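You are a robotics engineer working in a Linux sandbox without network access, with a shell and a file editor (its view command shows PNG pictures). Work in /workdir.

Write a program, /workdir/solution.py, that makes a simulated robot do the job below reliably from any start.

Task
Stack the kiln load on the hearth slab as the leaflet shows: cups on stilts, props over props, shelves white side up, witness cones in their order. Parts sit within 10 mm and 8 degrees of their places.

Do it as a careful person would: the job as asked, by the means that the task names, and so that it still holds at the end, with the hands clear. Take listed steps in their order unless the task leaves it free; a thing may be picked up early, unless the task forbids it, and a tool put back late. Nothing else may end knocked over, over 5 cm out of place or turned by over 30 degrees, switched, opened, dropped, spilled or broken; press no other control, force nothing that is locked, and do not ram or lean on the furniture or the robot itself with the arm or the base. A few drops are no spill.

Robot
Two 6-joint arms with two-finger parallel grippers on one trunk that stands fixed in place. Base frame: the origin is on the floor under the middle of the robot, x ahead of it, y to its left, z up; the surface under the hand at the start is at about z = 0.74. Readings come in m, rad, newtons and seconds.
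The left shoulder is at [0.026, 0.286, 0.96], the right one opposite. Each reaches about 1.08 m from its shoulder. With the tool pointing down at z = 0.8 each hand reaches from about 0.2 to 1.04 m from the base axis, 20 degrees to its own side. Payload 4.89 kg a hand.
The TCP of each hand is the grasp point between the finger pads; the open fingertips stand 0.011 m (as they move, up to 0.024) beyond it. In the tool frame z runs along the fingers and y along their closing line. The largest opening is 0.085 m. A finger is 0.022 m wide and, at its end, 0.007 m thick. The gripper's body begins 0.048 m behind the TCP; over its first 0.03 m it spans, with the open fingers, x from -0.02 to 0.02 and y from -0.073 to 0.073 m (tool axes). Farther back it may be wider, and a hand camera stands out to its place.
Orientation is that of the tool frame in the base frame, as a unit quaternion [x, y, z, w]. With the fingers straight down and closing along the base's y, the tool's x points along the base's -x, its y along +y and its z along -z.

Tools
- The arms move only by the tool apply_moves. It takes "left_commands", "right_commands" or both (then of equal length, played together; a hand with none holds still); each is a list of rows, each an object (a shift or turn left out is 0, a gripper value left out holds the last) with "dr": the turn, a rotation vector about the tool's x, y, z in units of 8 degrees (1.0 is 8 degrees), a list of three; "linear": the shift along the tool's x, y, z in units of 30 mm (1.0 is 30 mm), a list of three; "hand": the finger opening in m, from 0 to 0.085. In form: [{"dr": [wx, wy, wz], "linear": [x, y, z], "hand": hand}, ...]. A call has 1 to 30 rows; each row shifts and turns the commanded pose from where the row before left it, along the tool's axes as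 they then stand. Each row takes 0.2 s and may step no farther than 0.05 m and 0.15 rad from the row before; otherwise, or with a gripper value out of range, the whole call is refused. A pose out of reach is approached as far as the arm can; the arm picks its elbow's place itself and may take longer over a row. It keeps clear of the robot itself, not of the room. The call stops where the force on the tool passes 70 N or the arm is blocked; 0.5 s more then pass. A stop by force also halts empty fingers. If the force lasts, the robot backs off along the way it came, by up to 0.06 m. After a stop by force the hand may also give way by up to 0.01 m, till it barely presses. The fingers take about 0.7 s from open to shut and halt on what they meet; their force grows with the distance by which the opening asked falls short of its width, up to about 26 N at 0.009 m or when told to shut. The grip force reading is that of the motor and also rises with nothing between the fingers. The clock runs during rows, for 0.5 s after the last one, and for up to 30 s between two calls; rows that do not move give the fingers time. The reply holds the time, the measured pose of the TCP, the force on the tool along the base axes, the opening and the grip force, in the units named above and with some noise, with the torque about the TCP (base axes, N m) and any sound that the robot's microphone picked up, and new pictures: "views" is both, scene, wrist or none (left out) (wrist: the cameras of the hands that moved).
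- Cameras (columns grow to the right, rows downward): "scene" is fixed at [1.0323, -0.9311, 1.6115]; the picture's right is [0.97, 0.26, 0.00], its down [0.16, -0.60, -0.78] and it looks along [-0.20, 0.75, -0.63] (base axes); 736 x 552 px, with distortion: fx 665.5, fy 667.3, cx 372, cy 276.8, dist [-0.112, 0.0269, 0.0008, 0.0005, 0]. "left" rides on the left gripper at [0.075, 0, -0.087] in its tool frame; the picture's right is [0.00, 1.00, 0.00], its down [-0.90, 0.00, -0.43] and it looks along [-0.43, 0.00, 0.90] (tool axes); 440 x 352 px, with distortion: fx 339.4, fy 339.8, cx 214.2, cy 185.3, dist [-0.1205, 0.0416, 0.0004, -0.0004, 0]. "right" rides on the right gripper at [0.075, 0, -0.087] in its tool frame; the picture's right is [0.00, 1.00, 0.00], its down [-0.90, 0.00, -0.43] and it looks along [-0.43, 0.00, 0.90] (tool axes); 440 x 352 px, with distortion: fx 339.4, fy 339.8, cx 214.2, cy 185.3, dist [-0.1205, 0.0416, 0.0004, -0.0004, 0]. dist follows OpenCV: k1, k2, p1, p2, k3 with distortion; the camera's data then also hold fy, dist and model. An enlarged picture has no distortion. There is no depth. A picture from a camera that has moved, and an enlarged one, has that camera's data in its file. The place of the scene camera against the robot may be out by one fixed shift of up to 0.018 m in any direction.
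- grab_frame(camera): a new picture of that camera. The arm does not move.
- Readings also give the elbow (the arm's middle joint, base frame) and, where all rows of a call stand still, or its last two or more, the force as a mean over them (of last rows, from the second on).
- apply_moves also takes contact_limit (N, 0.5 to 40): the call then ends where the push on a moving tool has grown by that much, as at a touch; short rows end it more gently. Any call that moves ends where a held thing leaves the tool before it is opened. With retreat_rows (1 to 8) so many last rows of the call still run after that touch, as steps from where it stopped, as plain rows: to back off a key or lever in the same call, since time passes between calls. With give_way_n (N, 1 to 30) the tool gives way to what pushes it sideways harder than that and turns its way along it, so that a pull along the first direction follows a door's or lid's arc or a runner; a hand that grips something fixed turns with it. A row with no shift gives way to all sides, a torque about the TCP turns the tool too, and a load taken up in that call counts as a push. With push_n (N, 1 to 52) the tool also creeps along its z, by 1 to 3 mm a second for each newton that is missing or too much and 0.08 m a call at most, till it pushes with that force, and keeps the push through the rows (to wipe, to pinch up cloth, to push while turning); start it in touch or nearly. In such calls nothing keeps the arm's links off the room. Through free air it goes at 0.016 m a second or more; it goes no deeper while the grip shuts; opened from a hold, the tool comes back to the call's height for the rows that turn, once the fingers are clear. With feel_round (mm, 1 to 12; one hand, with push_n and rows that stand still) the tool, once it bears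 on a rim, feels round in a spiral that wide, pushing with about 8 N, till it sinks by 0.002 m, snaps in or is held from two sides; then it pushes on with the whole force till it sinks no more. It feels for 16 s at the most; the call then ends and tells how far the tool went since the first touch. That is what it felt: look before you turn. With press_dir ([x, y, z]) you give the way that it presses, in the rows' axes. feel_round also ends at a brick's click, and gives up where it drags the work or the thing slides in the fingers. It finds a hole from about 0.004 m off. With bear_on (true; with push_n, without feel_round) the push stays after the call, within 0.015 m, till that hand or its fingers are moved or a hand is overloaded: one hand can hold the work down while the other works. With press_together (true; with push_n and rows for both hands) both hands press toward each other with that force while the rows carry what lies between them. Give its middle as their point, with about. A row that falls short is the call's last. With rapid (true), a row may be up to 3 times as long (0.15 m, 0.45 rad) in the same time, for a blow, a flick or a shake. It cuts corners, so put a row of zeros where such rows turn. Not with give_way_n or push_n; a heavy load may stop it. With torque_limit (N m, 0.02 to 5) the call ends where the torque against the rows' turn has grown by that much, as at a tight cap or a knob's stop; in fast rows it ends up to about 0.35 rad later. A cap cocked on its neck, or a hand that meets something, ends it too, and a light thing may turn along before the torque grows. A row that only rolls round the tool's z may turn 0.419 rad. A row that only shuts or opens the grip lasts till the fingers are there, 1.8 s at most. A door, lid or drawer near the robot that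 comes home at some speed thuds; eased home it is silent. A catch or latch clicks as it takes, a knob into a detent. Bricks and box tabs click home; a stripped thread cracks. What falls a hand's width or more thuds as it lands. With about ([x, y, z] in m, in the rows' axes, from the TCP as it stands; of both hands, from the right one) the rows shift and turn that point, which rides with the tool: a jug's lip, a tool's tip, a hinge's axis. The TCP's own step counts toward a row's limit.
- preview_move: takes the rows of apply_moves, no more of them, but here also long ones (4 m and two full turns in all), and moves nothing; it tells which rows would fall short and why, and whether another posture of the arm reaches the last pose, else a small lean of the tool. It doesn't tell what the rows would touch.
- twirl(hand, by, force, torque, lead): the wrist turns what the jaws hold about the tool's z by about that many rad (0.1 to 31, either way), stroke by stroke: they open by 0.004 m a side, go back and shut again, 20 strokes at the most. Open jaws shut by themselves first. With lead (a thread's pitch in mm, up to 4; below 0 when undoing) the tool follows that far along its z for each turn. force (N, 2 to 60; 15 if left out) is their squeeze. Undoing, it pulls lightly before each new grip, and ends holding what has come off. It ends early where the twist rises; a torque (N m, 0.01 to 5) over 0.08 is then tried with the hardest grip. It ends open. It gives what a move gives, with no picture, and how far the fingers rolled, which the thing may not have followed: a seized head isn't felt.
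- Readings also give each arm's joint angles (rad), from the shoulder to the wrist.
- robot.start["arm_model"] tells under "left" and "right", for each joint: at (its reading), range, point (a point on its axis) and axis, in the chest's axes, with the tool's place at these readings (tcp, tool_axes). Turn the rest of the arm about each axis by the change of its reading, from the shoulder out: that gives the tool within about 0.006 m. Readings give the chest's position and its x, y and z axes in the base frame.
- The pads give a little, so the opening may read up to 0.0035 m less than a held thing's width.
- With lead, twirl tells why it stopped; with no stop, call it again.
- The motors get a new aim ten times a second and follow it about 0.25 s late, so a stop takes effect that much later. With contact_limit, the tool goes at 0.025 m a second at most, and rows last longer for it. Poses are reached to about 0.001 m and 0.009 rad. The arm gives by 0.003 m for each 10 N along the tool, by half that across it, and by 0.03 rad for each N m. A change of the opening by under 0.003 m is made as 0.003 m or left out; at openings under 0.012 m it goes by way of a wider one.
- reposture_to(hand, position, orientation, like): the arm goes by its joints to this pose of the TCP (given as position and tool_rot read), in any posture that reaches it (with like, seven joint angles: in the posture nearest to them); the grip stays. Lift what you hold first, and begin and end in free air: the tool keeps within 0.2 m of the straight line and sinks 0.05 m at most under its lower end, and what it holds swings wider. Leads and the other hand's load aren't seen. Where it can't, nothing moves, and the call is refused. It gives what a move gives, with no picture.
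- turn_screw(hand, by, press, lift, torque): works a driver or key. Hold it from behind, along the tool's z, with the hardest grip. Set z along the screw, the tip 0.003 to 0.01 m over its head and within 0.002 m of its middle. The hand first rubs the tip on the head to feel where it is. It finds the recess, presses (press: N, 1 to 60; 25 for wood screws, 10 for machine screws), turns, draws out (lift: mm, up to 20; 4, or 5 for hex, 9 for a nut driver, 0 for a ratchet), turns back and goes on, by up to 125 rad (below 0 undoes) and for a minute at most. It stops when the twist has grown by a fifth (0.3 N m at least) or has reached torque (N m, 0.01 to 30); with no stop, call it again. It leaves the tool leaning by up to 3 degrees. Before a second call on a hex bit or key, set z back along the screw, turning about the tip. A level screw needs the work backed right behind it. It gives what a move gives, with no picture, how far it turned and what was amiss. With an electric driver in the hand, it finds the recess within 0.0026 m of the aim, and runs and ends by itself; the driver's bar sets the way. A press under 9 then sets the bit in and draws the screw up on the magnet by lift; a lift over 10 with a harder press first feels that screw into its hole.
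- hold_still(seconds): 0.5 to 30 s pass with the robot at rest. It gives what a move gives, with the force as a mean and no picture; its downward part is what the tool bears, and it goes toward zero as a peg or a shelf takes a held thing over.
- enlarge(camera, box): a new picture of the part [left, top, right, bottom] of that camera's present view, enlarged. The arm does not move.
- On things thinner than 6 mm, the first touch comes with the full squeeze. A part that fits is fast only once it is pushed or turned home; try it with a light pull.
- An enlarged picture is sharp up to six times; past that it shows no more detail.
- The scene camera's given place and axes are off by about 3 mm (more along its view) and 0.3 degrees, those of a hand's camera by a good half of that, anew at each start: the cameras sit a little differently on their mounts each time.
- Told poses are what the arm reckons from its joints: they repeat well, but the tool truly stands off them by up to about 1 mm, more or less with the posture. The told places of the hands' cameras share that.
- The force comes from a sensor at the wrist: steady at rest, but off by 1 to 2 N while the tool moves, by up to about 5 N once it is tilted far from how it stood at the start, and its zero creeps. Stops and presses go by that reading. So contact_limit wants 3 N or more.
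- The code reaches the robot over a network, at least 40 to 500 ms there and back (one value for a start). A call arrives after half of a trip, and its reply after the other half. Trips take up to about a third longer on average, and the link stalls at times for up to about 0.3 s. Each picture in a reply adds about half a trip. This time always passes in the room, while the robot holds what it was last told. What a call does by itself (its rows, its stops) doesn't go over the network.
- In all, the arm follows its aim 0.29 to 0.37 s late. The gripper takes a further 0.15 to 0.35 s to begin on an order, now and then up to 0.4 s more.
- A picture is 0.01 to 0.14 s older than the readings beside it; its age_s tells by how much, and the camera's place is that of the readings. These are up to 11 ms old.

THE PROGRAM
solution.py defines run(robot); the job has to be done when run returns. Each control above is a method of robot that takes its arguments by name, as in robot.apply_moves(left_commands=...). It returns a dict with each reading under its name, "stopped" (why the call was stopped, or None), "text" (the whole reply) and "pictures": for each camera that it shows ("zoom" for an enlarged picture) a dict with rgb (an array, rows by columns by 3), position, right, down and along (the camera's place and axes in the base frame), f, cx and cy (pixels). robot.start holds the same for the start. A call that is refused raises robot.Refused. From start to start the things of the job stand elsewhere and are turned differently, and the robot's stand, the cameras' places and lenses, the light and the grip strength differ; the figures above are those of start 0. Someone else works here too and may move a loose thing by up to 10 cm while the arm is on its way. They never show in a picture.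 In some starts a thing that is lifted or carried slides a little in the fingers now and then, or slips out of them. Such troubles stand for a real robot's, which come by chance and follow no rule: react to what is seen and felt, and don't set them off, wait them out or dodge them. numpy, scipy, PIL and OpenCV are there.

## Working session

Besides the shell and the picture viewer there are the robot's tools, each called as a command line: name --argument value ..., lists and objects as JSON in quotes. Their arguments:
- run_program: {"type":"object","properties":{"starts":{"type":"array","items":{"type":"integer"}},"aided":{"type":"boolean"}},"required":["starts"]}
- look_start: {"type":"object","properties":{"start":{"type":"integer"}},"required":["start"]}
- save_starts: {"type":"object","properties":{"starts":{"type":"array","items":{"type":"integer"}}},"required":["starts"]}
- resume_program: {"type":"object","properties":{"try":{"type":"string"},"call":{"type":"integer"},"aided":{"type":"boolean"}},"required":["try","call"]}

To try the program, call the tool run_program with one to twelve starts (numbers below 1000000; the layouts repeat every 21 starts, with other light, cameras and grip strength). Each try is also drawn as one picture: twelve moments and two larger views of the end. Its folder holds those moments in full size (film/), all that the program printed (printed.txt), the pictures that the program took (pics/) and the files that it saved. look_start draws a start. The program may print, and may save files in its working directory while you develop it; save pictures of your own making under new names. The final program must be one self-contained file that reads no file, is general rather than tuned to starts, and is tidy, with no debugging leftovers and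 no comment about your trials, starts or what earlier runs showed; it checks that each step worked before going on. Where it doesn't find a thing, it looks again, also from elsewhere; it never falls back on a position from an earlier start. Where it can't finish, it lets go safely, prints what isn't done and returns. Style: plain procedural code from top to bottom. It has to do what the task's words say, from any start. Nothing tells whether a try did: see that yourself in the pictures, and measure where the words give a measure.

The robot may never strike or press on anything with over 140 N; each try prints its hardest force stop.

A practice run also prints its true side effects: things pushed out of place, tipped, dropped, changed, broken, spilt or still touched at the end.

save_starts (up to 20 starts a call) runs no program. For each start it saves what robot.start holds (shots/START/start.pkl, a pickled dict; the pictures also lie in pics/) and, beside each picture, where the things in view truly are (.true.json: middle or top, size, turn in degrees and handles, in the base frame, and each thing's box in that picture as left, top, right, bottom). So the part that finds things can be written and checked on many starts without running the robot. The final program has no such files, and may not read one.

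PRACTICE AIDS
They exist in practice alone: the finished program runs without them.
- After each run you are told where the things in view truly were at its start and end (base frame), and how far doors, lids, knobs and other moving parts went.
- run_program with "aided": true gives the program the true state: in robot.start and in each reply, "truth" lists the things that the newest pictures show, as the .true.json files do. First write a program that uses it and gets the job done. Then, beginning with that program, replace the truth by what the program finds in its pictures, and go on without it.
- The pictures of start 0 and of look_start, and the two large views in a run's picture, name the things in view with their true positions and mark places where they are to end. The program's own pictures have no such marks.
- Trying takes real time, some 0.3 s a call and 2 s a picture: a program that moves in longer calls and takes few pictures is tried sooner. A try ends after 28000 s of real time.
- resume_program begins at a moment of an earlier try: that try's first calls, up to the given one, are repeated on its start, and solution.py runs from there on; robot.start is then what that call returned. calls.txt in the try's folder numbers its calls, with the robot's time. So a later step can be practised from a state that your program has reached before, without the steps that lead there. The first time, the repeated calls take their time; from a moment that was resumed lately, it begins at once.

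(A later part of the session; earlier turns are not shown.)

View /workdir/tmp/ov0.png

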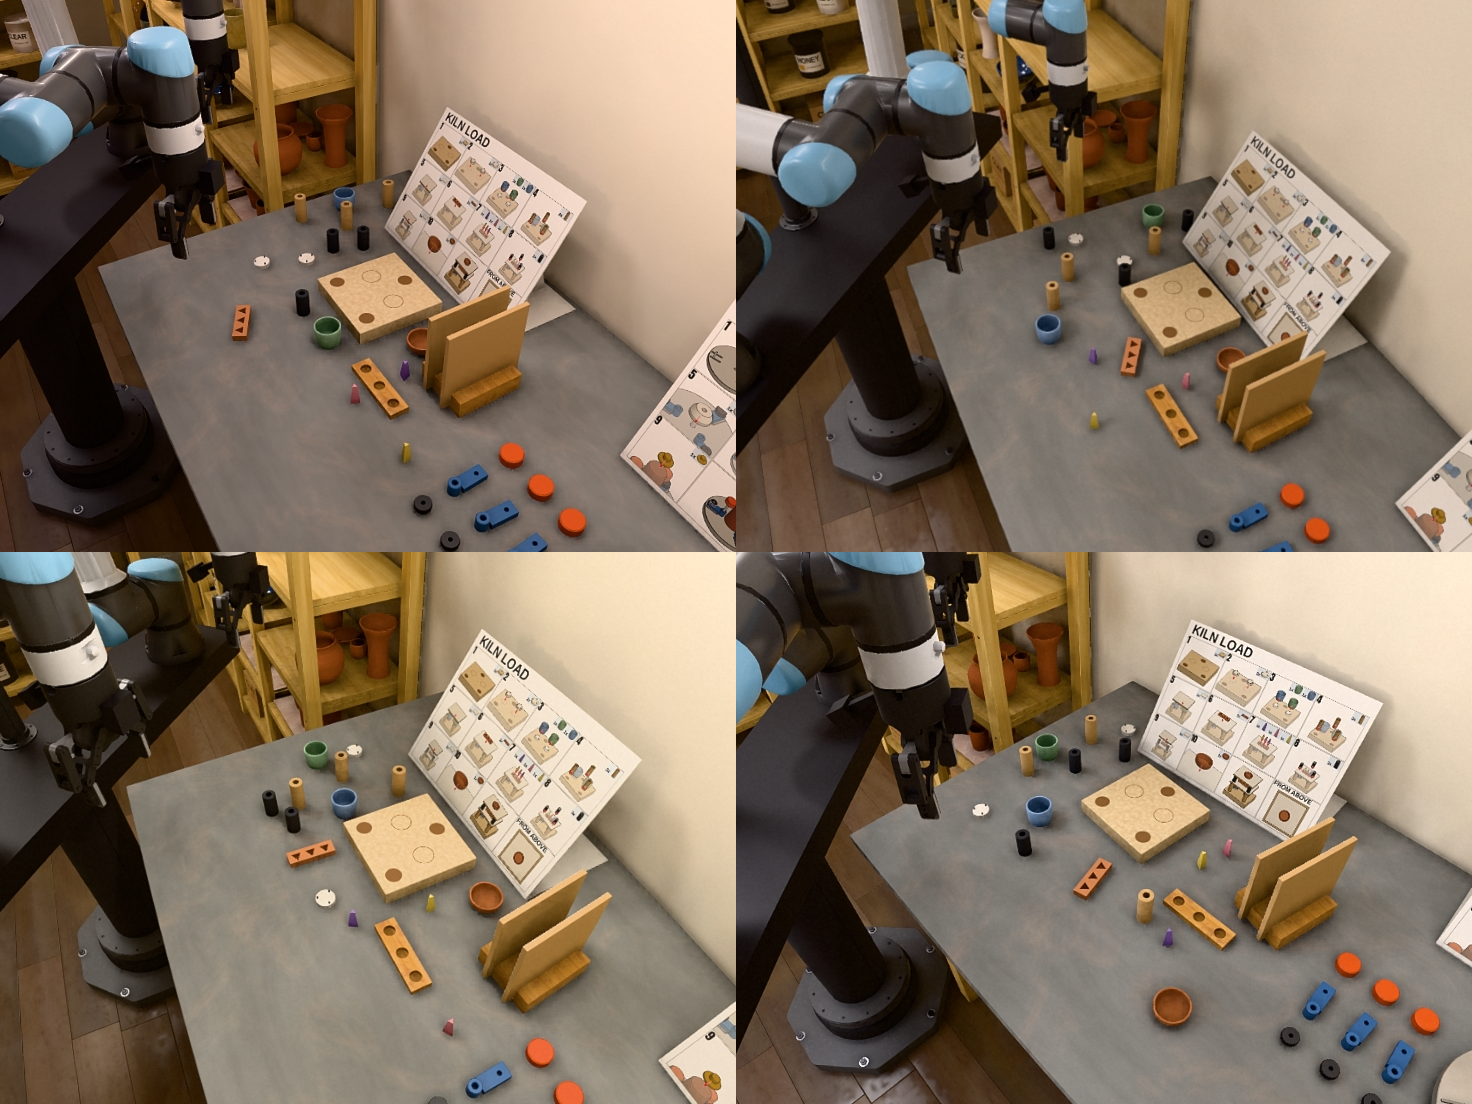

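View /workdir/tmp/ov4.png

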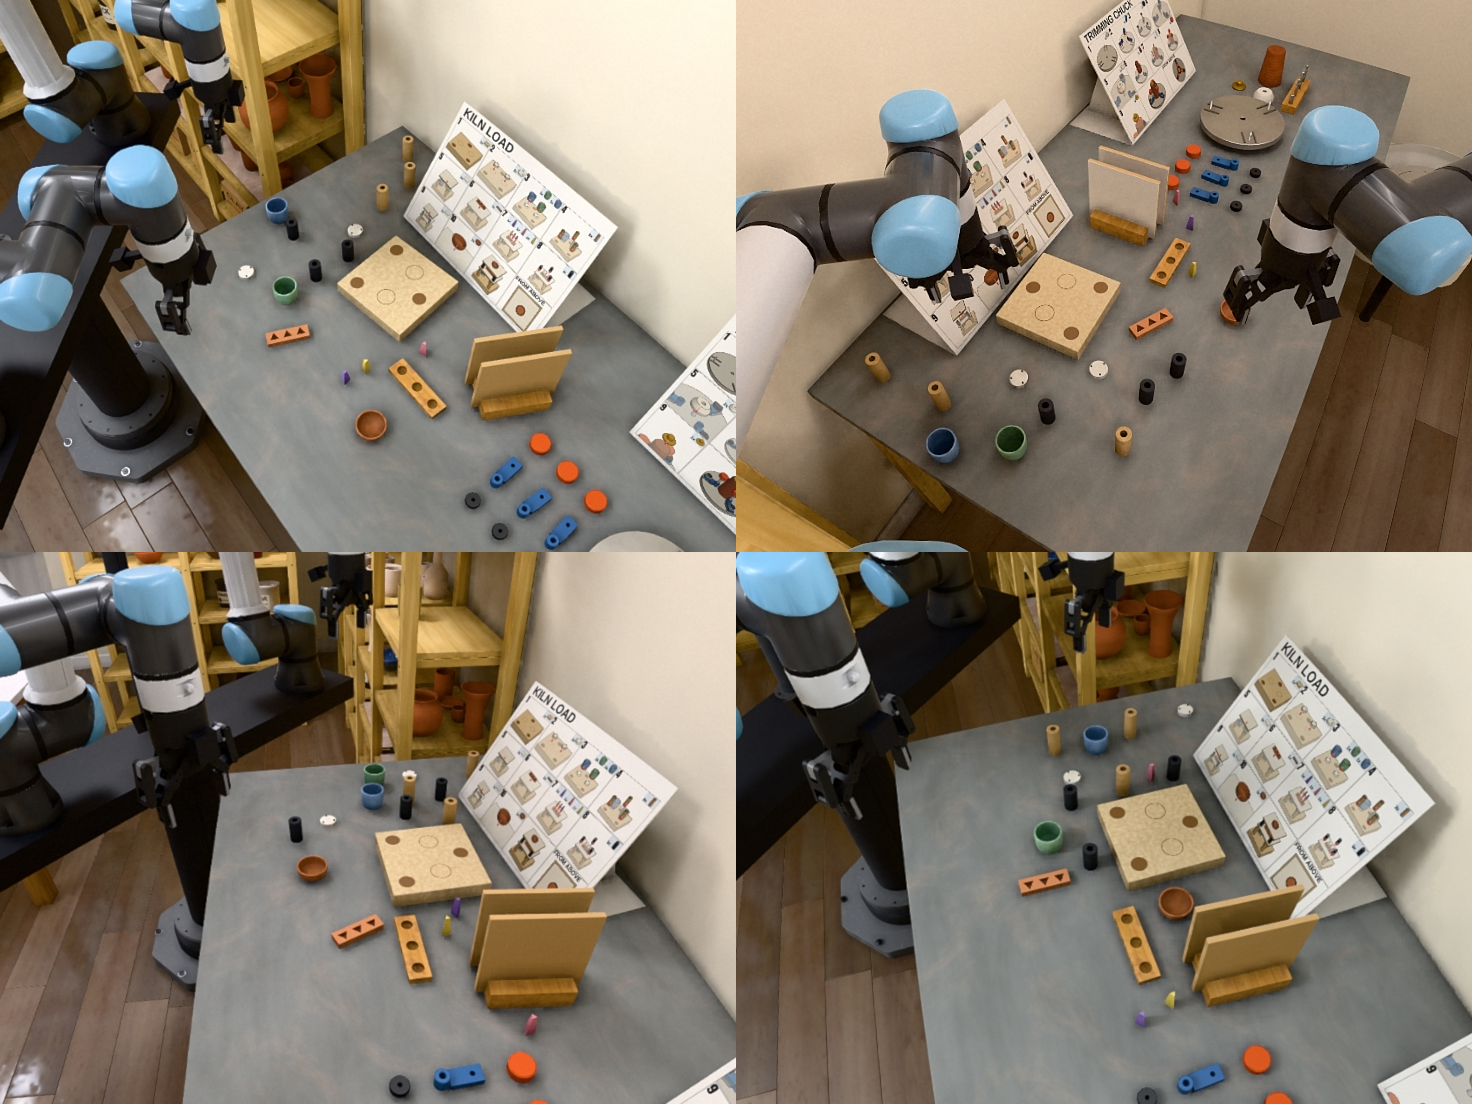

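View /workdir/tmp/ov8.png

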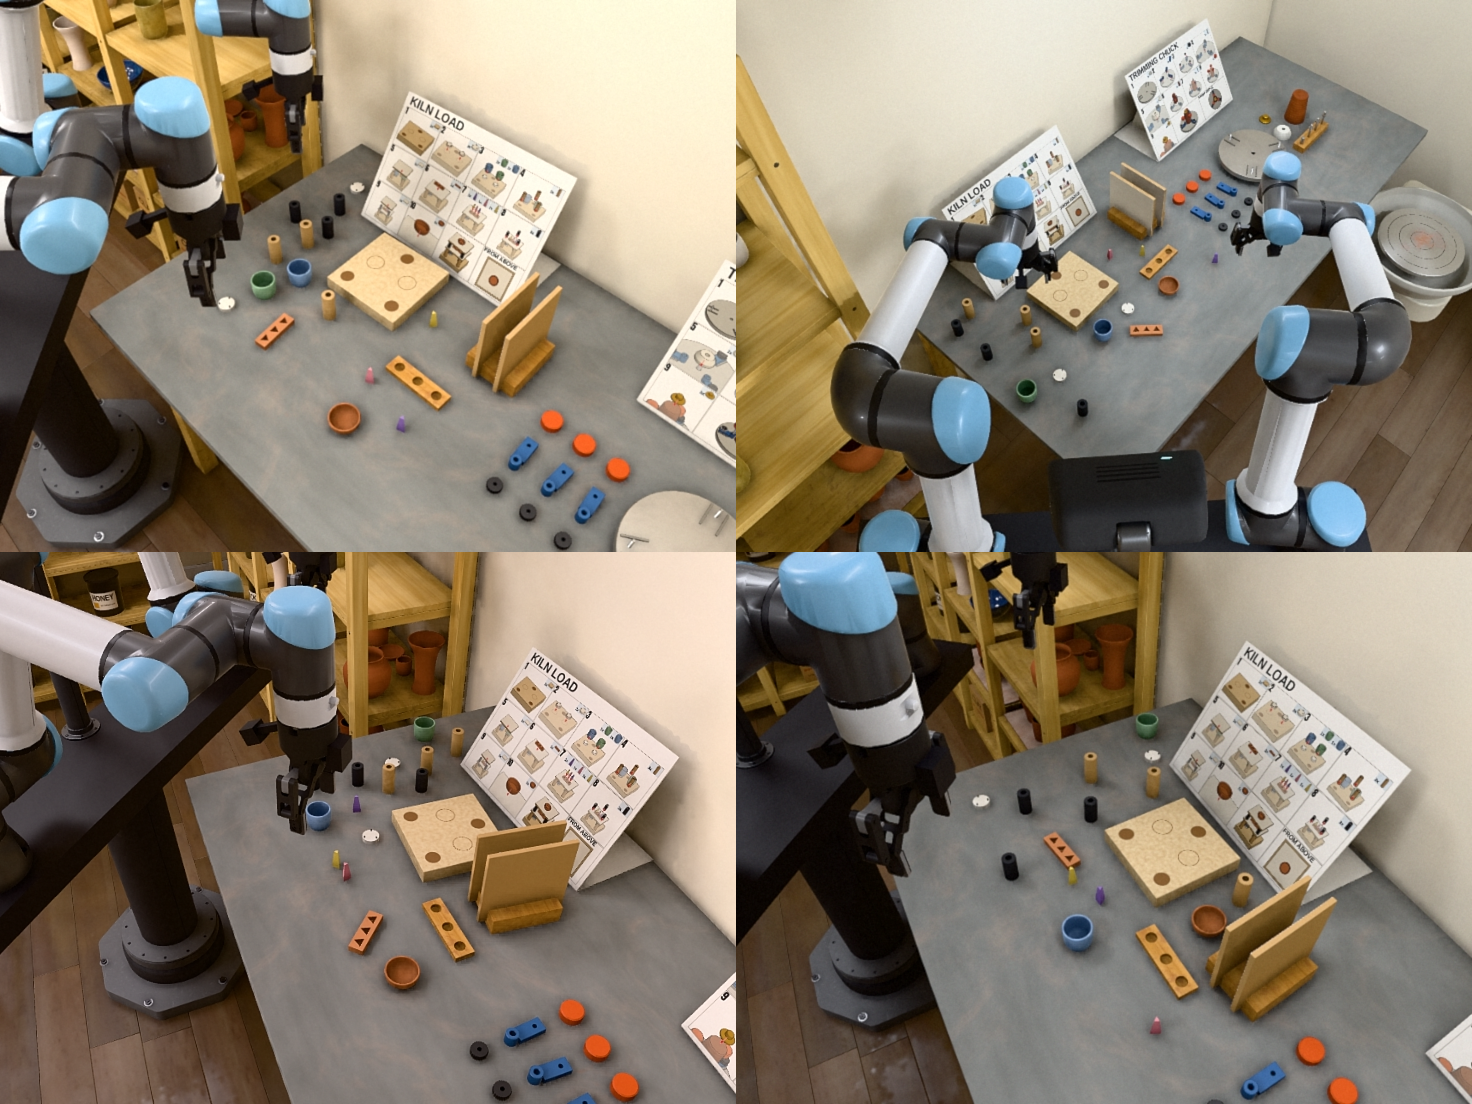

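```bash
cd /workdir; python3 -c "
import json, collections
names=collections.defaultdict(list)
for s in range(21):
    T={}
    for c in ['scene','left','right']:
        for t in json.load(open(f'/workdir/shots/{s}/pics/000_{c}.true.json'))['things']:
            T[(t['name'],tuple(t['centre']))]=t
    print(s, dict(collections.Counter(k[0] for k in T)))
    for k,t in T.items(): names[k[0]].append((s,t))
import numpy as np
for n,l in names.items():
    c=np.array([t['centre'] for s,t in l]); print(n,c.min(0),c.max(0), set(tuple(t['size']) for s,t in l))
for s,t in names['hearth slab']: print(s,t['centre'],t['yaw'])
for s,t in names['kiln shelf']: print(s,t['centre'],t['yaw'])
"
cat > solution.py <<'EOF'
import numpy as np, pickle
from PIL import Image
def run(robot):
    for i,b in enumerate([[380,100,600,330],[420,100,520,190],[470,150,590,260],[385,170,490,270],[440,220,550,320]]):
        r=robot.enlarge(camera='scene',box=b)
        p=r['pictures']['zoom']
        print({k:(v.shape if k=='rgb' else v) for k,v in p.items()})
        print(r['text'])
EOF
```

```text
0 {'hearth slab': 1, 'tall kiln prop': 3, 'short kiln prop': 3, 'kiln stilt': 2, 'chalky espresso cup': 2, 'kiln shelf': 2, 'cone holder': 1, 'witness cone': 2}
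1 {'hearth slab': 1, 'tall kiln prop': 3, 'short kiln prop': 3, 'kiln stilt': 2, 'chalky espresso cup': 2, 'kiln shelf': 2, 'cone holder': 1, 'witness cone': 2}
2 {'hearth slab': 1, 'tall kiln prop': 3, 'short kiln prop': 2, 'kiln stilt': 2, 'chalky espresso cup': 2, 'kiln shelf': 2, 'cone holder': 1, 'witness cone': 3}
3 {'hearth slab': 1, 'tall kiln prop': 3, 'short kiln prop': 3, 'kiln stilt': 2, 'chalky espresso cup': 2, 'kiln shelf': 2, 'cone holder': 1, 'witness cone': 2}
4 {'hearth slab': 1, 'tall kiln prop': 3, 'short kiln prop': 3, 'kiln stilt': 2, 'chalky espresso cup': 2, 'kiln shelf': 2, 'cone holder': 1, 'witness cone': 2}
5 {'hearth slab': 1, 'tall kiln prop': 3, 'short kiln prop': 3, 'kiln stilt': 2, 'chalky espresso cup': 2, 'kiln shelf': 2, 'cone holder': 1, 'witness cone': 2}
6 {'hearth slab': 1, 'tall kiln prop': 3, 'short kiln prop': 3, 'kiln stilt': 2, 'chalky espresso cup': 2, 'kiln shelf': 2, 'cone holder': 1, 'witness cone': 2}
7 {'hearth slab': 1, 'tall kiln prop': 3, 'short kiln prop': 3, 'kiln stilt': 2, 'chalky espresso cup': 2, 'kiln shelf': 2, 'cone holder': 1, 'witness cone': 2}
8 {'hearth slab': 1, 'tall kiln prop': 3, 'short kiln prop': 3, 'kiln stilt': 2, 'chalky espresso cup': 2, 'kiln shelf': 2, 'cone holder': 1, 'witness cone': 2}
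9 {'hearth slab': 1, 'tall kiln prop': 3, 'short kiln prop': 3, 'kiln stilt': 2, 'chalky espresso cup': 2, 'kiln shelf': 2, 'cone holder': 1, 'witness cone': 2}
10 {'hearth slab': 1, 'tall kiln prop': 3, 'short kiln prop': 3, 'kiln stilt': 2, 'chalky espresso cup': 2, 'kiln shelf': 2, 'cone holder': 1, 'witness cone': 2}
11 {'hearth slab': 1, 'tall kiln prop': 3, 'short kiln prop': 3, 'kiln stilt': 2, 'chalky espresso cup': 2, 'kiln shelf': 2, 'cone holder': 1, 'witness cone': 2}
12 {'hearth slab': 1, 'tall kiln prop': 3, 'short kiln prop': 3, 'kiln stilt': 2, 'chalky espresso cup': 2, 'kiln shelf': 2, 'cone holder': 1, 'witness cone': 2}
13 {'hearth slab': 1, 'tall kiln prop': 3, 'short kiln prop': 3, 'kiln stilt': 2, 'chalky espresso cup': 2, 'kiln shelf': 2, 'cone holder': 1, 'witness cone': 2}
14 {'hearth slab': 1, 'tall kiln prop': 3, 'short kiln prop': 3, 'kiln stilt': 2, 'chalky espresso cup': 2, 'kiln shelf': 2, 'cone holder': 1, 'witness cone': 2}
15 {'hearth slab': 1, 'tall kiln prop': 3, 'short kiln prop': 3, 'kiln stilt': 2, 'chalky espresso cup': 2, 'kiln shelf': 2, 'cone holder': 1, 'witness cone': 2}
16 {'hearth slab': 1, 'tall kiln prop': 3, 'short kiln prop': 3, 'kiln stilt': 2, 'chalky espresso cup': 2, 'kiln shelf': 2, 'cone holder': 1, 'witness cone': 2}
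17 {'hearth slab': 1, 'tall kiln prop': 3, 'short kiln prop': 3, 'kiln stilt': 2, 'chalky espresso cup': 2, 'kiln shelf': 2, 'cone holder': 1, 'witness cone': 2}
18 {'hearth slab': 1, 'tall kiln prop': 3, 'short kiln prop': 3, 'kiln stilt': 2, 'chalky espresso cup': 2, 'kiln shelf': 2, 'cone holder': 1, 'witness cone': 2}
19 {'hearth slab': 1, 'tall kiln prop': 3, 'short kiln prop': 3, 'kiln stilt': 2, 'chalky espresso cup': 2, 'kiln shelf': 2, 'cone holder': 1, 'witness cone': 2}
20 {'hearth slab': 1, 'tall kiln prop': 3, 'short kiln prop': 3, 'kiln stilt': 2, 'chalky espresso cup': 2, 'kiln shelf': 2, 'cone holder': 1, 'witness cone': 2}
hearth slab [ 0.751 -0.005  0.755] [0.848 0.07  0.755] {(0.18, 0.18, 0.03)}
tall kiln prop [ 0.503 -0.18   0.772] [0.959 0.44  0.772] {(0.026, 0.026, 0.065)}
short kiln prop [ 0.419 -0.173  0.765] [0.838 0.375 0.765] {(0.026, 0.026, 0.05)}
kiln stilt [ 0.425 -0.126  0.746] [0.76  0.385 0.746] {(0.034, 0.034, 0.013)}
chalky espresso cup [ 0.472 -0.186  0.761] [0.744 0.421 0.761] {(0.05, 0.048, 0.042)}
kiln shelf [ 0.942 -0.192  0.826] [ 1.093 -0.061  0.826] {(0.16, 0.16, 0.009)}
cone holder [ 0.572 -0.318  0.746] [0.816 0.225 0.746] {(0.086, 0.027, 0.013)}
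witness cone [ 0.496 -0.332  0.76 ] [1.079 0.162 0.76 ] {(0.016, 0.014, 0.04)}
0 [0.806, 0.039, 0.755] -46.0
1 [0.808, 0.07, 0.755] -44.0
2 [0.806, 0.028, 0.755] -45.0
3 [0.778, 0.062, 0.755] -50.0
4 [0.802, 0.042, 0.755] -127.0
5 [0.816, 0.065, 0.755] -43.0
6 [0.78, 0.004, 0.755] -43.0
7 [0.806, 0.029, 0.755] -45.0
8 [0.815, 0.066, 0.755] -43.0
9 [0.775, 0.064, 0.755] -43.0
10 [0.796, 0.033, 0.755] -50.0
11 [0.82, 0.041, 0.755] -44.0
12 [0.795, 0.059, 0.755] -31.0
13 [0.803, 0.032, 0.755] -45.0
14 [0.806, 0.028, 0.755] -45.0
15 [0.807, 0.013, 0.755] -45.0
16 [0.751, 0.006, 0.755] -136.0
17 [0.806, 0.029, 0.755] -45.0
18 [0.848, -0.005, 0.755] -36.0
19 [0.812, 0.042, 0.755] -41.0
20 [0.804, 0.035, 0.755] -38.0
0 [0.994, -0.11, 0.826] 135.0
0 [1.028, -0.144, 0.826] 135.0
1 [1.001, -0.109, 0.826] 135.0
1 [1.036, -0.142, 0.826] 135.0
2 [1.043, -0.117, 0.826] 135.0
2 [1.08, -0.147, 0.826] 135.0
3 [0.999, -0.14, 0.826] 0.0
3 [1.025, -0.181, 0.826] 0.0
4 [1.03, -0.139, 0.826] 0.0
4 [1.044, -0.186, 0.826] 0.0
5 [0.992, -0.116, 0.826] 135.0
5 [1.027, -0.149, 0.826] 135.0
6 [1.018, -0.108, 0.826] 135.0
6 [1.047, -0.146, 0.826] 135.0
7 [1.002, -0.124, 0.826] 135.0
7 [1.033, -0.161, 0.826] 135.0
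8 [1.024, -0.115, 0.826] 135.0
8 [1.058, -0.148, 0.826] 135.0
9 [1.014, -0.116, 0.826] 0.0
9 [1.049, -0.15, 0.826] 0.0
10 [0.942, -0.061, 0.826] 135.0
10 [0.97, -0.1, 0.826] 135.0
11 [0.99, -0.146, 0.826] 135.0
11 [1.027, -0.176, 0.826] 135.0
12 [1.022, -0.139, 0.826] 0.0
12 [1.054, -0.174, 0.826] 0.0
13 [1.012, -0.15, 0.826] 0.0
13 [1.055, -0.173, 0.826] 0.0
14 [1.006, -0.155, 0.826] 135.0
14 [1.037, -0.192, 0.826] 135.0
15 [1.022, -0.121, 0.826] 135.0
15 [1.053, -0.158, 0.826] 135.0
16 [1.032, -0.14, 0.826] 0.0
16 [1.056, -0.182, 0.826] 0.0
17 [0.976, -0.079, 0.826] 135.0
17 [1.0, -0.121, 0.826] 135.0
18 [1.051, -0.164, 0.826] 135.0
18 [1.093, -0.189, 0.826] 135.0
19 [1.004, -0.132, 0.826] 135.0
19 [1.038, -0.165, 0.826] 135.0
20 [1.02, -0.111, 0.826] 135.0
20 [1.056, -0.143, 0.826] 135.0
```

run_program --starts '[0]'

```text
start 0: the program ran to its end; ended at 1 s after 5 calls; force stops 0; side effects: none; picture: runs/003_start0/film.png
truly, at the start (base frame, m): hearth slab middle [0.806, 0.039, 0.755], turned -46.0 degrees; tall kiln prop middle [0.677, 0.266, 0.772], turned 133.0 degrees; short kiln prop middle [0.731, 0.203, 0.765], turned 157.0 degrees; tall kiln prop middle [0.745, 0.379, 0.772], turned 122.0 degrees; short kiln prop middle [0.671, 0.178, 0.765], turned 41.0 degrees; tall kiln prop middle [0.566, 0.27, 0.772], turned 167.0 degrees; short kiln prop middle [0.673, -0.029, 0.765], turned 67.0 degrees; kiln stilt middle [0.627, 0.126, 0.746], turned -160.0 degrees; chalky espresso cup middle [0.648, 0.346, 0.761], turned 104.0 degrees; kiln stilt middle [0.539, 0.092, 0.746], turned 114.0 degrees; chalky espresso cup middle [0.744, -0.095, 0.761], turned -66.0 degrees; kiln shelf middle [0.994, -0.11, 0.826], turned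 135.0 degrees; kiln shelf middle [1.028, -0.144, 0.826], turned 135.0 degrees; cone holder middle [0.572, -0.092, 0.746], turned 107.0 degrees; witness cone middle [0.936, -0.315, 0.76], turned 172.0 degrees; witness cone middle [0.832, -0.219, 0.76], turned -96.0 degrees
truly, at the end (base frame, m): hearth slab middle [0.806, 0.039, 0.755], turned -46.0 degrees; tall kiln prop middle [0.677, 0.266, 0.772], turned 133.0 degrees; short kiln prop middle [0.731, 0.203, 0.765], turned 157.0 degrees; tall kiln prop middle [0.745, 0.379, 0.772], turned 122.0 degrees; short kiln prop middle [0.671, 0.178, 0.765], turned 41.0 degrees; tall kiln prop middle [0.566, 0.27, 0.772], turned 167.0 degrees; short kiln prop middle [0.673, -0.029, 0.765], turned 67.0 degrees; kiln stilt middle [0.627, 0.126, 0.746], turned -160.0 degrees; chalky espresso cup middle [0.648, 0.346, 0.761], turned 104.0 degrees; kiln stilt middle [0.539, 0.092, 0.746], turned 114.0 degrees; chalky espresso cup middle [0.744, -0.095, 0.761], turned -66.0 degrees; kiln shelf middle [0.994, -0.11, 0.826], turned 135.0 degrees; kiln shelf middle [1.028, -0.144, 0.826], turned 135.0 degrees; cone holder middle [0.572, -0.092, 0.746], turned 107.0 degrees; witness cone middle [0.936, -0.315, 0.76], turned 172.0 degrees; witness cone middle [0.832, -0.219, 0.76], turned -96.0 degrees
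{'position': array([ 1.0323, -0.9311,  1.6115]), 'right': array([0.9669, 0.255 , 0.    ]), 'down': array([ 0.1595, -0.6047, -0.7804]), 'along': array([-0.199 ,  0.7546, -0.6253]), 'f': 1565.9, 'cx': 84.6, 'cy': 424.0, 'age_s': 0.023, 'rgb': (550, 736, 3)}
2.35 times; it has an f, cx and cy of its own
{'position': array([ 1.0323, -0.9311,  1.6115]), 'right': array([0.9669, 0.255 , 0.    ]), 'down': array([ 0.1595, -0.6047, -0.7804]), 'along': array([-0.199 ,  0.7546, -0.6253]), 'f': 3977.5, 'cx': -224.1, 'cy': 1068.9, 'age_s': 0.043, 'rgb': (550, 736, 3)}
5.98 times; it has an f, cx and cy of its own
{'position': array([ 1.0323, -0.9311,  1.6115]), 'right': array([0.9669, 0.255 , 0.    ]), 'down': array([ 0.1595, -0.6047, -0.7804]), 'along': array([-0.199 ,  0.7546, -0.6253]), 'f': 3277.4, 'cx': -419.2, 'cy': 633.2, 'age_s': 0.04, 'rgb': (550, 736, 3)}
4.92 times; it has an f, cx and cy of its own
{'position': array([ 1.0323, -0.9311,  1.6115]), 'right': array([0.9669, 0.255 , 0.    ]), 'down': array([ 0.1595, -0.6047, -0.7804]), 'along': array([-0.199 ,  0.7546, -0.6253]), 'f': 3647.5, 'cx': 7.0, 'cy': 587.5, 'age_s': 0.03, 'rgb': (550, 736, 3)}
5.48 times; it has an f, cx and cy of its own
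{'position': array([ 1.0323, -0.9311,  1.6115]), 'right': array([0.9669, 0.255 , 0.    ]), 'down': array([ 0.1595, -0.6047, -0.7804]), 'along': array([-0.199 ,  0.7546, -0.6253]), 'f': 3641.3, 'cx': -309.4, 'cy': 312.9, 'age_s': 0.05, 'rgb': (550, 736, 3)}
5.47 times; it has an f, cx and cy of its own
```

```bash
cd /workdir; ls -R runs/003_start0 | head -50; cat runs/003_start0/calls.txt
```

```text
runs/003_start0:
calls.txt
film
film.png
pics
printed.txt
solution.py

runs/003_start0/film:
00_0s.png
01_0s.png
02_0s.png
03_0s.png
04_0s.png
05_0s.png
06_1s.png
07_1s.png
08_1s.png
09_1s.png
10_1s.png
11_1s.png

runs/003_start0/pics:
000_left.json
000_left.png
000_right.json
000_right.png
000_scene.json
000_scene.png
001_zoom.json
001_zoom.png
002_zoom.json
002_zoom.png
003_zoom.json
003_zoom.png
004_zoom.json
004_zoom.png
005_zoom.json
005_zoom.png
1 0.1 s enlarge
2 0.2 s enlarge
3 0.3 s enlarge
4 0.6 s enlarge
5 0.7 s enlarge
```

View /workdir/runs/003_start0/film.png

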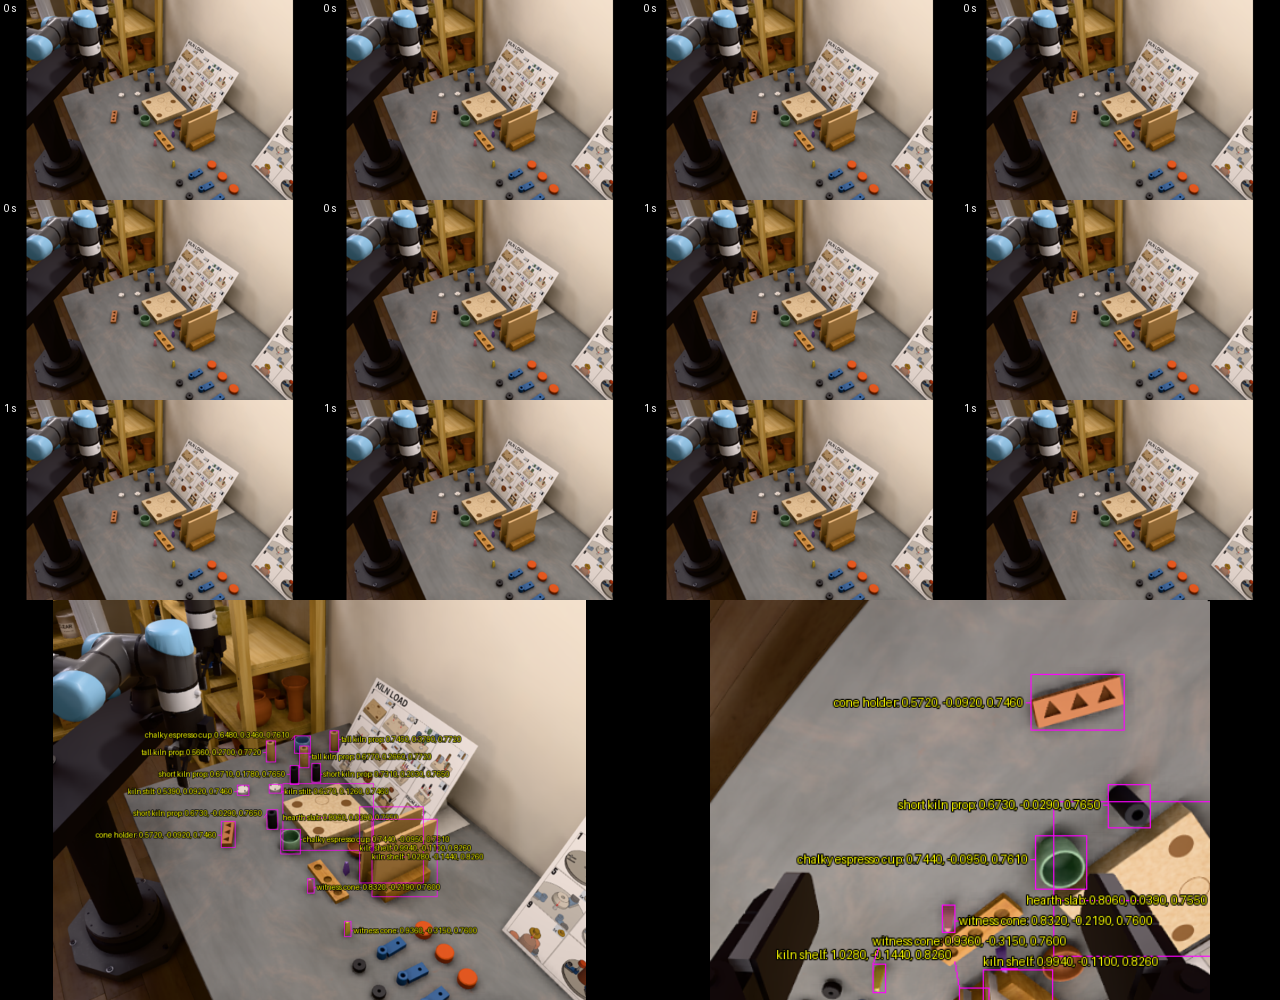

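View /workdir/runs/003_start0/pics/001_zoom.png

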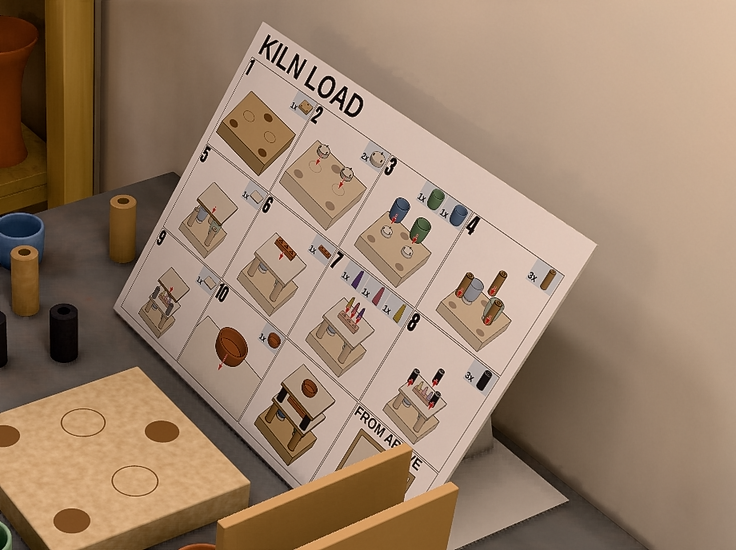

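View /workdir/runs/003_start0/pics/003_zoom.png

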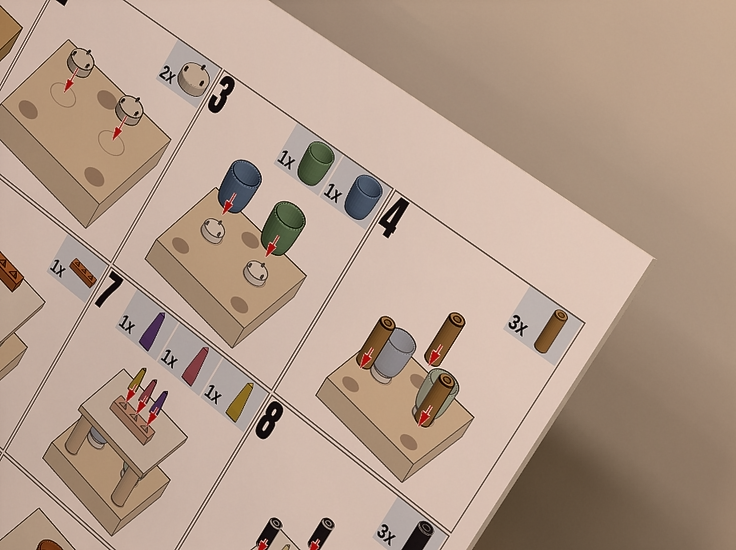

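```bash
cd /workdir; cat > kin.py <<'EOF'
import numpy as np, pickle
from scipy.spatial.transform import Rotation as Rot
def unit(v):
    v=np.asarray(v,float); return v/np.linalg.norm(v)
def rotv(v): return Rot.from_rotvec(np.asarray(v,float)).as_matrix()
def fk(m,q,chest=np.array([0,0,.96])):
    R=np.eye(3); t=np.zeros(3); pts=[];ax=[]
    for i in range(7):
        p=np.array(m['point'][i]); a=np.array(m['axis'][i])
        pts.append(R@p+t+chest); ax.append(R@a)
        if np.linalg.norm(a)<.5: continue
        Ri=rotv(unit(a)*(q[i]-m['at'][i]))
        t=R@(p-Ri@p)+t; R=R@Ri
    return R@np.array(m['tcp'])+t+chest, R@np.array(m['tool_axes']).T, np.array(pts), np.array(ax)
if __name__=='__main__':
    d=pickle.load(open('shots/0/start.pkl','rb'))
    np.set_printoptions(precision=4,suppress=True)
    for h in ['left','right']:
        m=d['arm_model'][h]
        p,R,pts,ax=fk(m,np.zeros(7))
        print(h,p,'\n',R,'\n',pts,'\n',ax)
        for s in range(1,21,4):
            e=pickle.load(open(f'shots/{s}/start.pkl','rb'))
            p,R,pts,ax=fk(m,e[h+'_joint angles']); print(p-e[h+'_position'], fk(e['arm_model'][h],np.zeros(7))[0])
EOF
python3 kin.py
python3 - <<'EOF'
import pickle, numpy as np, cv2
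d=pickle.load(open('/workdir/shots/0/start.pkl','rb'))
p=d['pictures']['scene']
K=np.array([[p['f'],0,p['cx']],[0,p['fy'],p['cy']],[0,0,1]])
def bp(u,v,z):
    x,y=cv2.undistortPoints(np.array([[[u,v]]],float),K,p['dist'])[0,0]
    r=x*p['right']+y*p['down']+p['along']; return p['position']+r*(z-p['position'][2])/r[2]
for n,u,v in [('table corner',99,267),('edge',229,550),('back corner',410,172),('leaf bl',385,235),('back edge',735,420),('stand',575,308)]: print(n,bp(u,v,.74))
for n,u,v in [('dot',338,282),('dot',403,281),('dot',367,317),('ring',371,276),('ring',393,301)]: print(n,bp(u,v,.77))
EOF
```

```text
left [0.16   0.0441 1.777 ] 
 [[-1.      0.      0.0001]
 [-0.0001  0.0001 -1.    ]
 [-0.     -1.     -0.0001]] 
 [[0.06   0.42   0.96  ]
 [0.0601 0.282  0.96  ]
 [0.0601 0.282  0.96  ]
 [0.06   0.413  1.385 ]
 [0.06   0.413  1.7769]
 [0.06   0.2861 1.7769]
 [0.16   0.1861 1.777 ]] 
 [[ 0.      0.     -1.    ]
 [-0.      1.      0.    ]
 [ 0.      0.      0.    ]
 [-0.      1.     -0.    ]
 [ 0.     -1.      0.    ]
 [ 1.      0.      0.0001]
 [-0.0001  1.      0.0001]]
[-0.0002 -0.0002 -0.0002] [0.1601 0.044  1.777 ]
[0.0001 0.0006 0.0002] [0.1599 0.0439 1.777 ]
[ 0.0001 -0.0005  0.0004] [0.1599 0.0439 1.7769]
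[-0.0002 -0.0002 -0.    ] [0.1601 0.044  1.777 ]
[ 0.0003 -0.0003 -0.0001] [0.1598 0.0439 1.777 ]
right [ 0.16  -0.044  1.777] 
 [[-1.     -0.0002 -0.    ]
 [-0.     -0.0001  1.    ]
 [-0.0002  1.      0.0001]] 
 [[ 0.06   -0.42    0.96  ]
 [ 0.06   -0.2821  0.96  ]
 [ 0.06   -0.2821  0.96  ]
 [ 0.0599 -0.413   1.385 ]
 [ 0.0599 -0.413   1.777 ]
 [ 0.06   -0.286   1.777 ]
 [ 0.16   -0.186   1.777 ]] 
 [[ 0.      0.      1.    ]
 [-0.      1.      0.    ]
 [ 0.      0.      0.    ]
 [-0.      1.     -0.    ]
 [ 0.     -1.      0.    ]
 [-1.     -0.     -0.0002]
 [-0.      1.      0.0001]]
[ 0.0001 -0.0003  0.0003] [ 0.16   -0.044   1.7769]
[-0.0001 -0.0002 -0.0002] [ 0.1599 -0.0439  1.777 ]
[-0.     -0.0004 -0.0005] [ 0.1599 -0.0439  1.777 ]
[-0.0007  0.0001 -0.0006] [ 0.1601 -0.044   1.777 ]
[-0.     -0.0004 -0.    ] [ 0.16  -0.044  1.777]
table corner [0.17157108 0.00227535 0.74      ]
edge [ 0.71656587 -0.5237493   0.74      ]
back corner [0.73951111 0.56879746 0.74      ]
leaf bl [0.74486514 0.2747061  0.74      ]
back edge [ 1.45103783 -0.09725274  0.74      ]
stand [1.17243555 0.12803718 0.74      ]
dot [0.70286956 0.05097381 0.77      ]
dot [0.82807237 0.08727365 0.77      ]
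dot [ 0.78615903 -0.03463134  0.77      ]
ring [0.76187775 0.08638836 0.77      ]
ring [0.82282761 0.02255233 0.77      ]
```

```bash
cd /workdir; cat > base0.py <<'EOF'
import numpy as np, cv2
from scipy.spatial.transform import Rotation as Rot
np.set_printoptions(precision=4,suppress=True,linewidth=200)
S={}
CAM_P=np.array([.075,0,-.087])
CAM_R=np.array([[0,1,0],[-.9029,0,-.4298],[-.4298,0,.9029]]).T
def unit(v):
    v=np.asarray(v,float); return v/np.linalg.norm(v)
def rotv(v): return Rot.from_rotvec(np.asarray(v,float)).as_matrix()
def note(r):
    if 'left_position' in r: S['r']=r
    return r
def pose(h):
    r=S['r']; return np.array(r[h+'_position']), Rot.from_quat(r[h+'_tool_rot']).as_matrix()
def down(yaw,tilt=0):
    R=np.array([[-1,0,0],[0,1,0],[0,0,-1.]])
    return rotv([0,0,yaw])@rotv([0,-tilt,0])@R
def rows_to(p,R,p1,R1,step=.04,turn=.13):
    w=Rot.from_matrix(R.T@R1).as_rotvec()
    n=int(max(1,np.ceil(np.linalg.norm(p1-p)/step),np.ceil(np.linalg.norm(w)/turn)))
    out=[]
    for i in range(n):
        Ri=R@rotv(w*i/n)
        out.append({'linear':list(Ri.T@(p1-p)/n/.03),'dr':list(w/n/np.radians(8))})
    return out
def goto(h,p1,R1,hand=None,step=.04,turn=.13,**kw):
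    p,R=pose(h); rows=rows_to(p,R,np.array(p1,float),R1,step,turn)
    if hand is not None: rows[0]['hand']=hand
    for i in range(0,len(rows),30):
        r=note(S['robot'].apply_moves(**{h+'_commands':rows[i:i+30]},**kw))
        if r['stopped']: print('stopped',r['stopped']); break
    p,R=pose(h)
    print(h,'at',p,'err',p-p1,np.degrees(Rot.from_matrix(R.T@R1).as_rotvec()),'q',r[h+'_joint angles'],'F',r[h+'_force'],'t',r['t'])
    return r
def cam_pose(target,dist,yaw,tilt=0):
    R=down(yaw,tilt); along=R@CAM_R[:,2]
    return np.array(target)-dist*along-R@CAM_P,R
def zoom(h,k,c=(214,185)):
    return S['robot'].enlarge(camera=h,box=[int(c[0]-220/k),int(c[1]-176/k),int(c[0]+220/k),int(c[1]+176/k)])
EOF
cat base0.py > solution.py; cat >> solution.py <<'EOF'
def run(robot):
    S['robot']=robot; note(robot.start)
    h='right'
    p,R=cam_pose([.93,.18,.88],.48,np.radians(45),np.radians(35))
    r=goto(h,p,R,views='both'); print(r['text'])
    for c in [(110,100),(320,100),(110,250),(320,250)]:
        r=zoom(h,2.2,c); print(r['text'], r['pictures']['zoom']['rgb'].shape)
    p,R=cam_pose([.93,.18,.90],.30,np.radians(45),np.radians(35))
    r=goto(h,p,R,views='both')
    for v in (80,180,280):
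        for u in (70,170,270,370):
            r=zoom(h,3.4,(u,v))
EOF
```

```text
(no output)
```

run_program --starts '[0]'

```text
start 0: the program ran to its end; ended at 6 s after 18 calls; force stops 0; side effects: none; picture: runs/004_start0/film.png
truly, at the start (base frame, m): hearth slab middle [0.806, 0.039, 0.755], turned -46.0 degrees; tall kiln prop middle [0.677, 0.266, 0.772], turned 133.0 degrees; short kiln prop middle [0.731, 0.203, 0.765], turned 157.0 degrees; tall kiln prop middle [0.745, 0.379, 0.772], turned 122.0 degrees; short kiln prop middle [0.671, 0.178, 0.765], turned 41.0 degrees; tall kiln prop middle [0.566, 0.27, 0.772], turned 167.0 degrees; short kiln prop middle [0.673, -0.029, 0.765], turned 67.0 degrees; kiln stilt middle [0.627, 0.126, 0.746], turned -160.0 degrees; chalky espresso cup middle [0.648, 0.346, 0.761], turned 104.0 degrees; kiln stilt middle [0.539, 0.092, 0.746], turned 114.0 degrees; chalky espresso cup middle [0.744, -0.095, 0.761], turned -66.0 degrees; kiln shelf middle [0.994, -0.11, 0.826], turned 135.0 degrees; kiln shelf middle [1.028, -0.144, 0.826], turned 135.0 degrees; cone holder middle [0.572, -0.092, 0.746], turned 107.0 degrees; witness cone middle [0.936, -0.315, 0.76], turned 172.0 degrees; witness cone middle [0.832, -0.219, 0.76], turned -96.0 degrees
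truly, at the end (base frame, m): hearth slab middle [0.806, 0.039, 0.755], turned -46.0 degrees; tall kiln prop middle [0.677, 0.266, 0.772], turned 133.0 degrees; short kiln prop middle [0.731, 0.203, 0.765], turned 157.0 degrees; tall kiln prop middle [0.745, 0.379, 0.772], turned 122.0 degrees; short kiln prop middle [0.671, 0.178, 0.765], turned 41.0 degrees; tall kiln prop middle [0.566, 0.27, 0.772], turned 167.0 degrees; short kiln prop middle [0.673, -0.029, 0.765], turned 67.0 degrees; kiln stilt middle [0.627, 0.126, 0.746], turned -160.0 degrees; chalky espresso cup middle [0.648, 0.346, 0.761], turned 104.0 degrees; kiln stilt middle [0.539, 0.092, 0.746], turned 114.0 degrees; chalky espresso cup middle [0.744, -0.095, 0.761], turned -66.0 degrees; kiln shelf middle [0.994, -0.11, 0.826], turned 135.0 degrees; kiln shelf middle [1.028, -0.144, 0.826], turned 135.0 degrees; cone holder middle [0.572, -0.092, 0.746], turned 107.0 degrees; witness cone middle [0.936, -0.315, 0.76], turned 172.0 degrees; witness cone middle [0.832, -0.219, 0.76], turned -96.0 degrees
right at [ 0.7128 -0.036   1.0887] err [-0.0007  0.0005  0.0003] [ 0.13   -0.0403 -0.0323] q [0.26, 0.365, 0.0, 1.522, 2.428, 1.279, -0.443] F [-0.5, 1.3, -1.3] t 2.3
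t: 2.3
left_position: [0.4361, 0.1855, 1.0417]
left_tool_rot: [0.0, 1.0, -0.001, -0.001]
left_force: [-0.2, -0.3, 0.1]
left_ft_torque: [0.07, -0.03, 0.0]
left_opening: 0.0853
left_grip_force: 0.2
left_joint angles: [0.25, -0.134, 0.0, 1.957, 1.82, 1.569, 0.25]
left_elbow: [0.003, 0.427, 1.3809]
right_position: [0.7128, -0.036, 1.0887]
right_tool_rot: [-0.365, 0.881, 0.116, 0.277]
right_force: [-0.5, 1.3, -1.3]
right_ft_torque: [-0.1, -0.15, -0.09]
right_opening: 0.0853
right_grip_force: 0.0
right_joint angles: [0.26, 0.365, 0.0, 1.522, 2.428, 1.279, -0.443]
right_elbow: [0.2049, -0.3741, 1.3571]
right joints allow a turn about the tool's z of: [3.491, -2.618]
chest position: [0.0, -0.0, 0.9601]
chest axes: [[1.0, 0.0, 0.0], [0.0, 1.0, -0.0001], [0.0, 0.0001, 1.0]]
2.05 times; it has an f, cx and cy of its own (351, 440, 3)
2.05 times; it has an f, cx and cy of its own (351, 440, 3)
2.07 times; it has an f, cx and cy of its own (351, 440, 3)
2.07 times; it has an f, cx and cy of its own (351, 440, 3)
right at [0.8248 0.0742 1.0195] err [ 0.0006  0.     -0.0002] [ 0.0017 -0.2382  0.1192] q [0.361, 0.784, 0.0, 1.037, 2.384, 1.333, -0.356] F [-0.3, 1.1, -1.0] t 4.6
```

```bash
cd /workdir; ls runs/004_start0/pics; cat > mont.py <<'EOF'
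import sys, numpy as np
from PIL import Image, ImageDraw
def mont(files,out,cols=3,scale=1.0,label=True):
    ims=[Image.open(f).convert('RGB') if isinstance(f,str) else Image.fromarray(f) for f in files]
    ims=[i.resize((int(i.width*scale),int(i.height*scale)),Image.BICUBIC) for i in ims]
    w=max(i.width for i in ims);h=max(i.height for i in ims)
    M=Image.new('RGB',(w*cols,h*((len(ims)+cols-1)//cols)))
    for k,i in enumerate(ims):
        if label and isinstance(files[k],str): ImageDraw.Draw(i).text((3,3),files[k].split('/')[-1],fill=(255,0,255))
        M.paste(i,((k%cols)*w,(k//cols)*h))
    M.save(out)
if __name__=='__main__':
    mont(sys.argv[4:],sys.argv[1],int(sys.argv[2]),float(sys.argv[3]))
EOF
python3 mont.py tmp/m.png 4 1 $(ls runs/004_start0/pics/*zoom.png | tail -12)
```

```text
000_left.json
000_left.png
000_right.json
000_right.png
000_scene.json
000_scene.png
001_right.json
001_right.png
001_scene.json
001_scene.png
002_zoom.json
002_zoom.png
003_zoom.json
003_zoom.png
004_zoom.json
004_zoom.png
005_zoom.json
005_zoom.png
006_right.json
006_right.png
006_scene.json
006_scene.png
007_zoom.json
007_zoom.png
008_zoom.json
008_zoom.png
009_zoom.json
009_zoom.png
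010_zoom.json
010_zoom.png
011_zoom.json
011_zoom.png
012_zoom.json
012_zoom.png
013_zoom.json
013_zoom.png
014_zoom.json
014_zoom.png
015_zoom.json
015_zoom.png
016_zoom.json
016_zoom.png
017_zoom.json
017_zoom.png
018_zoom.json
018_zoom.png
```

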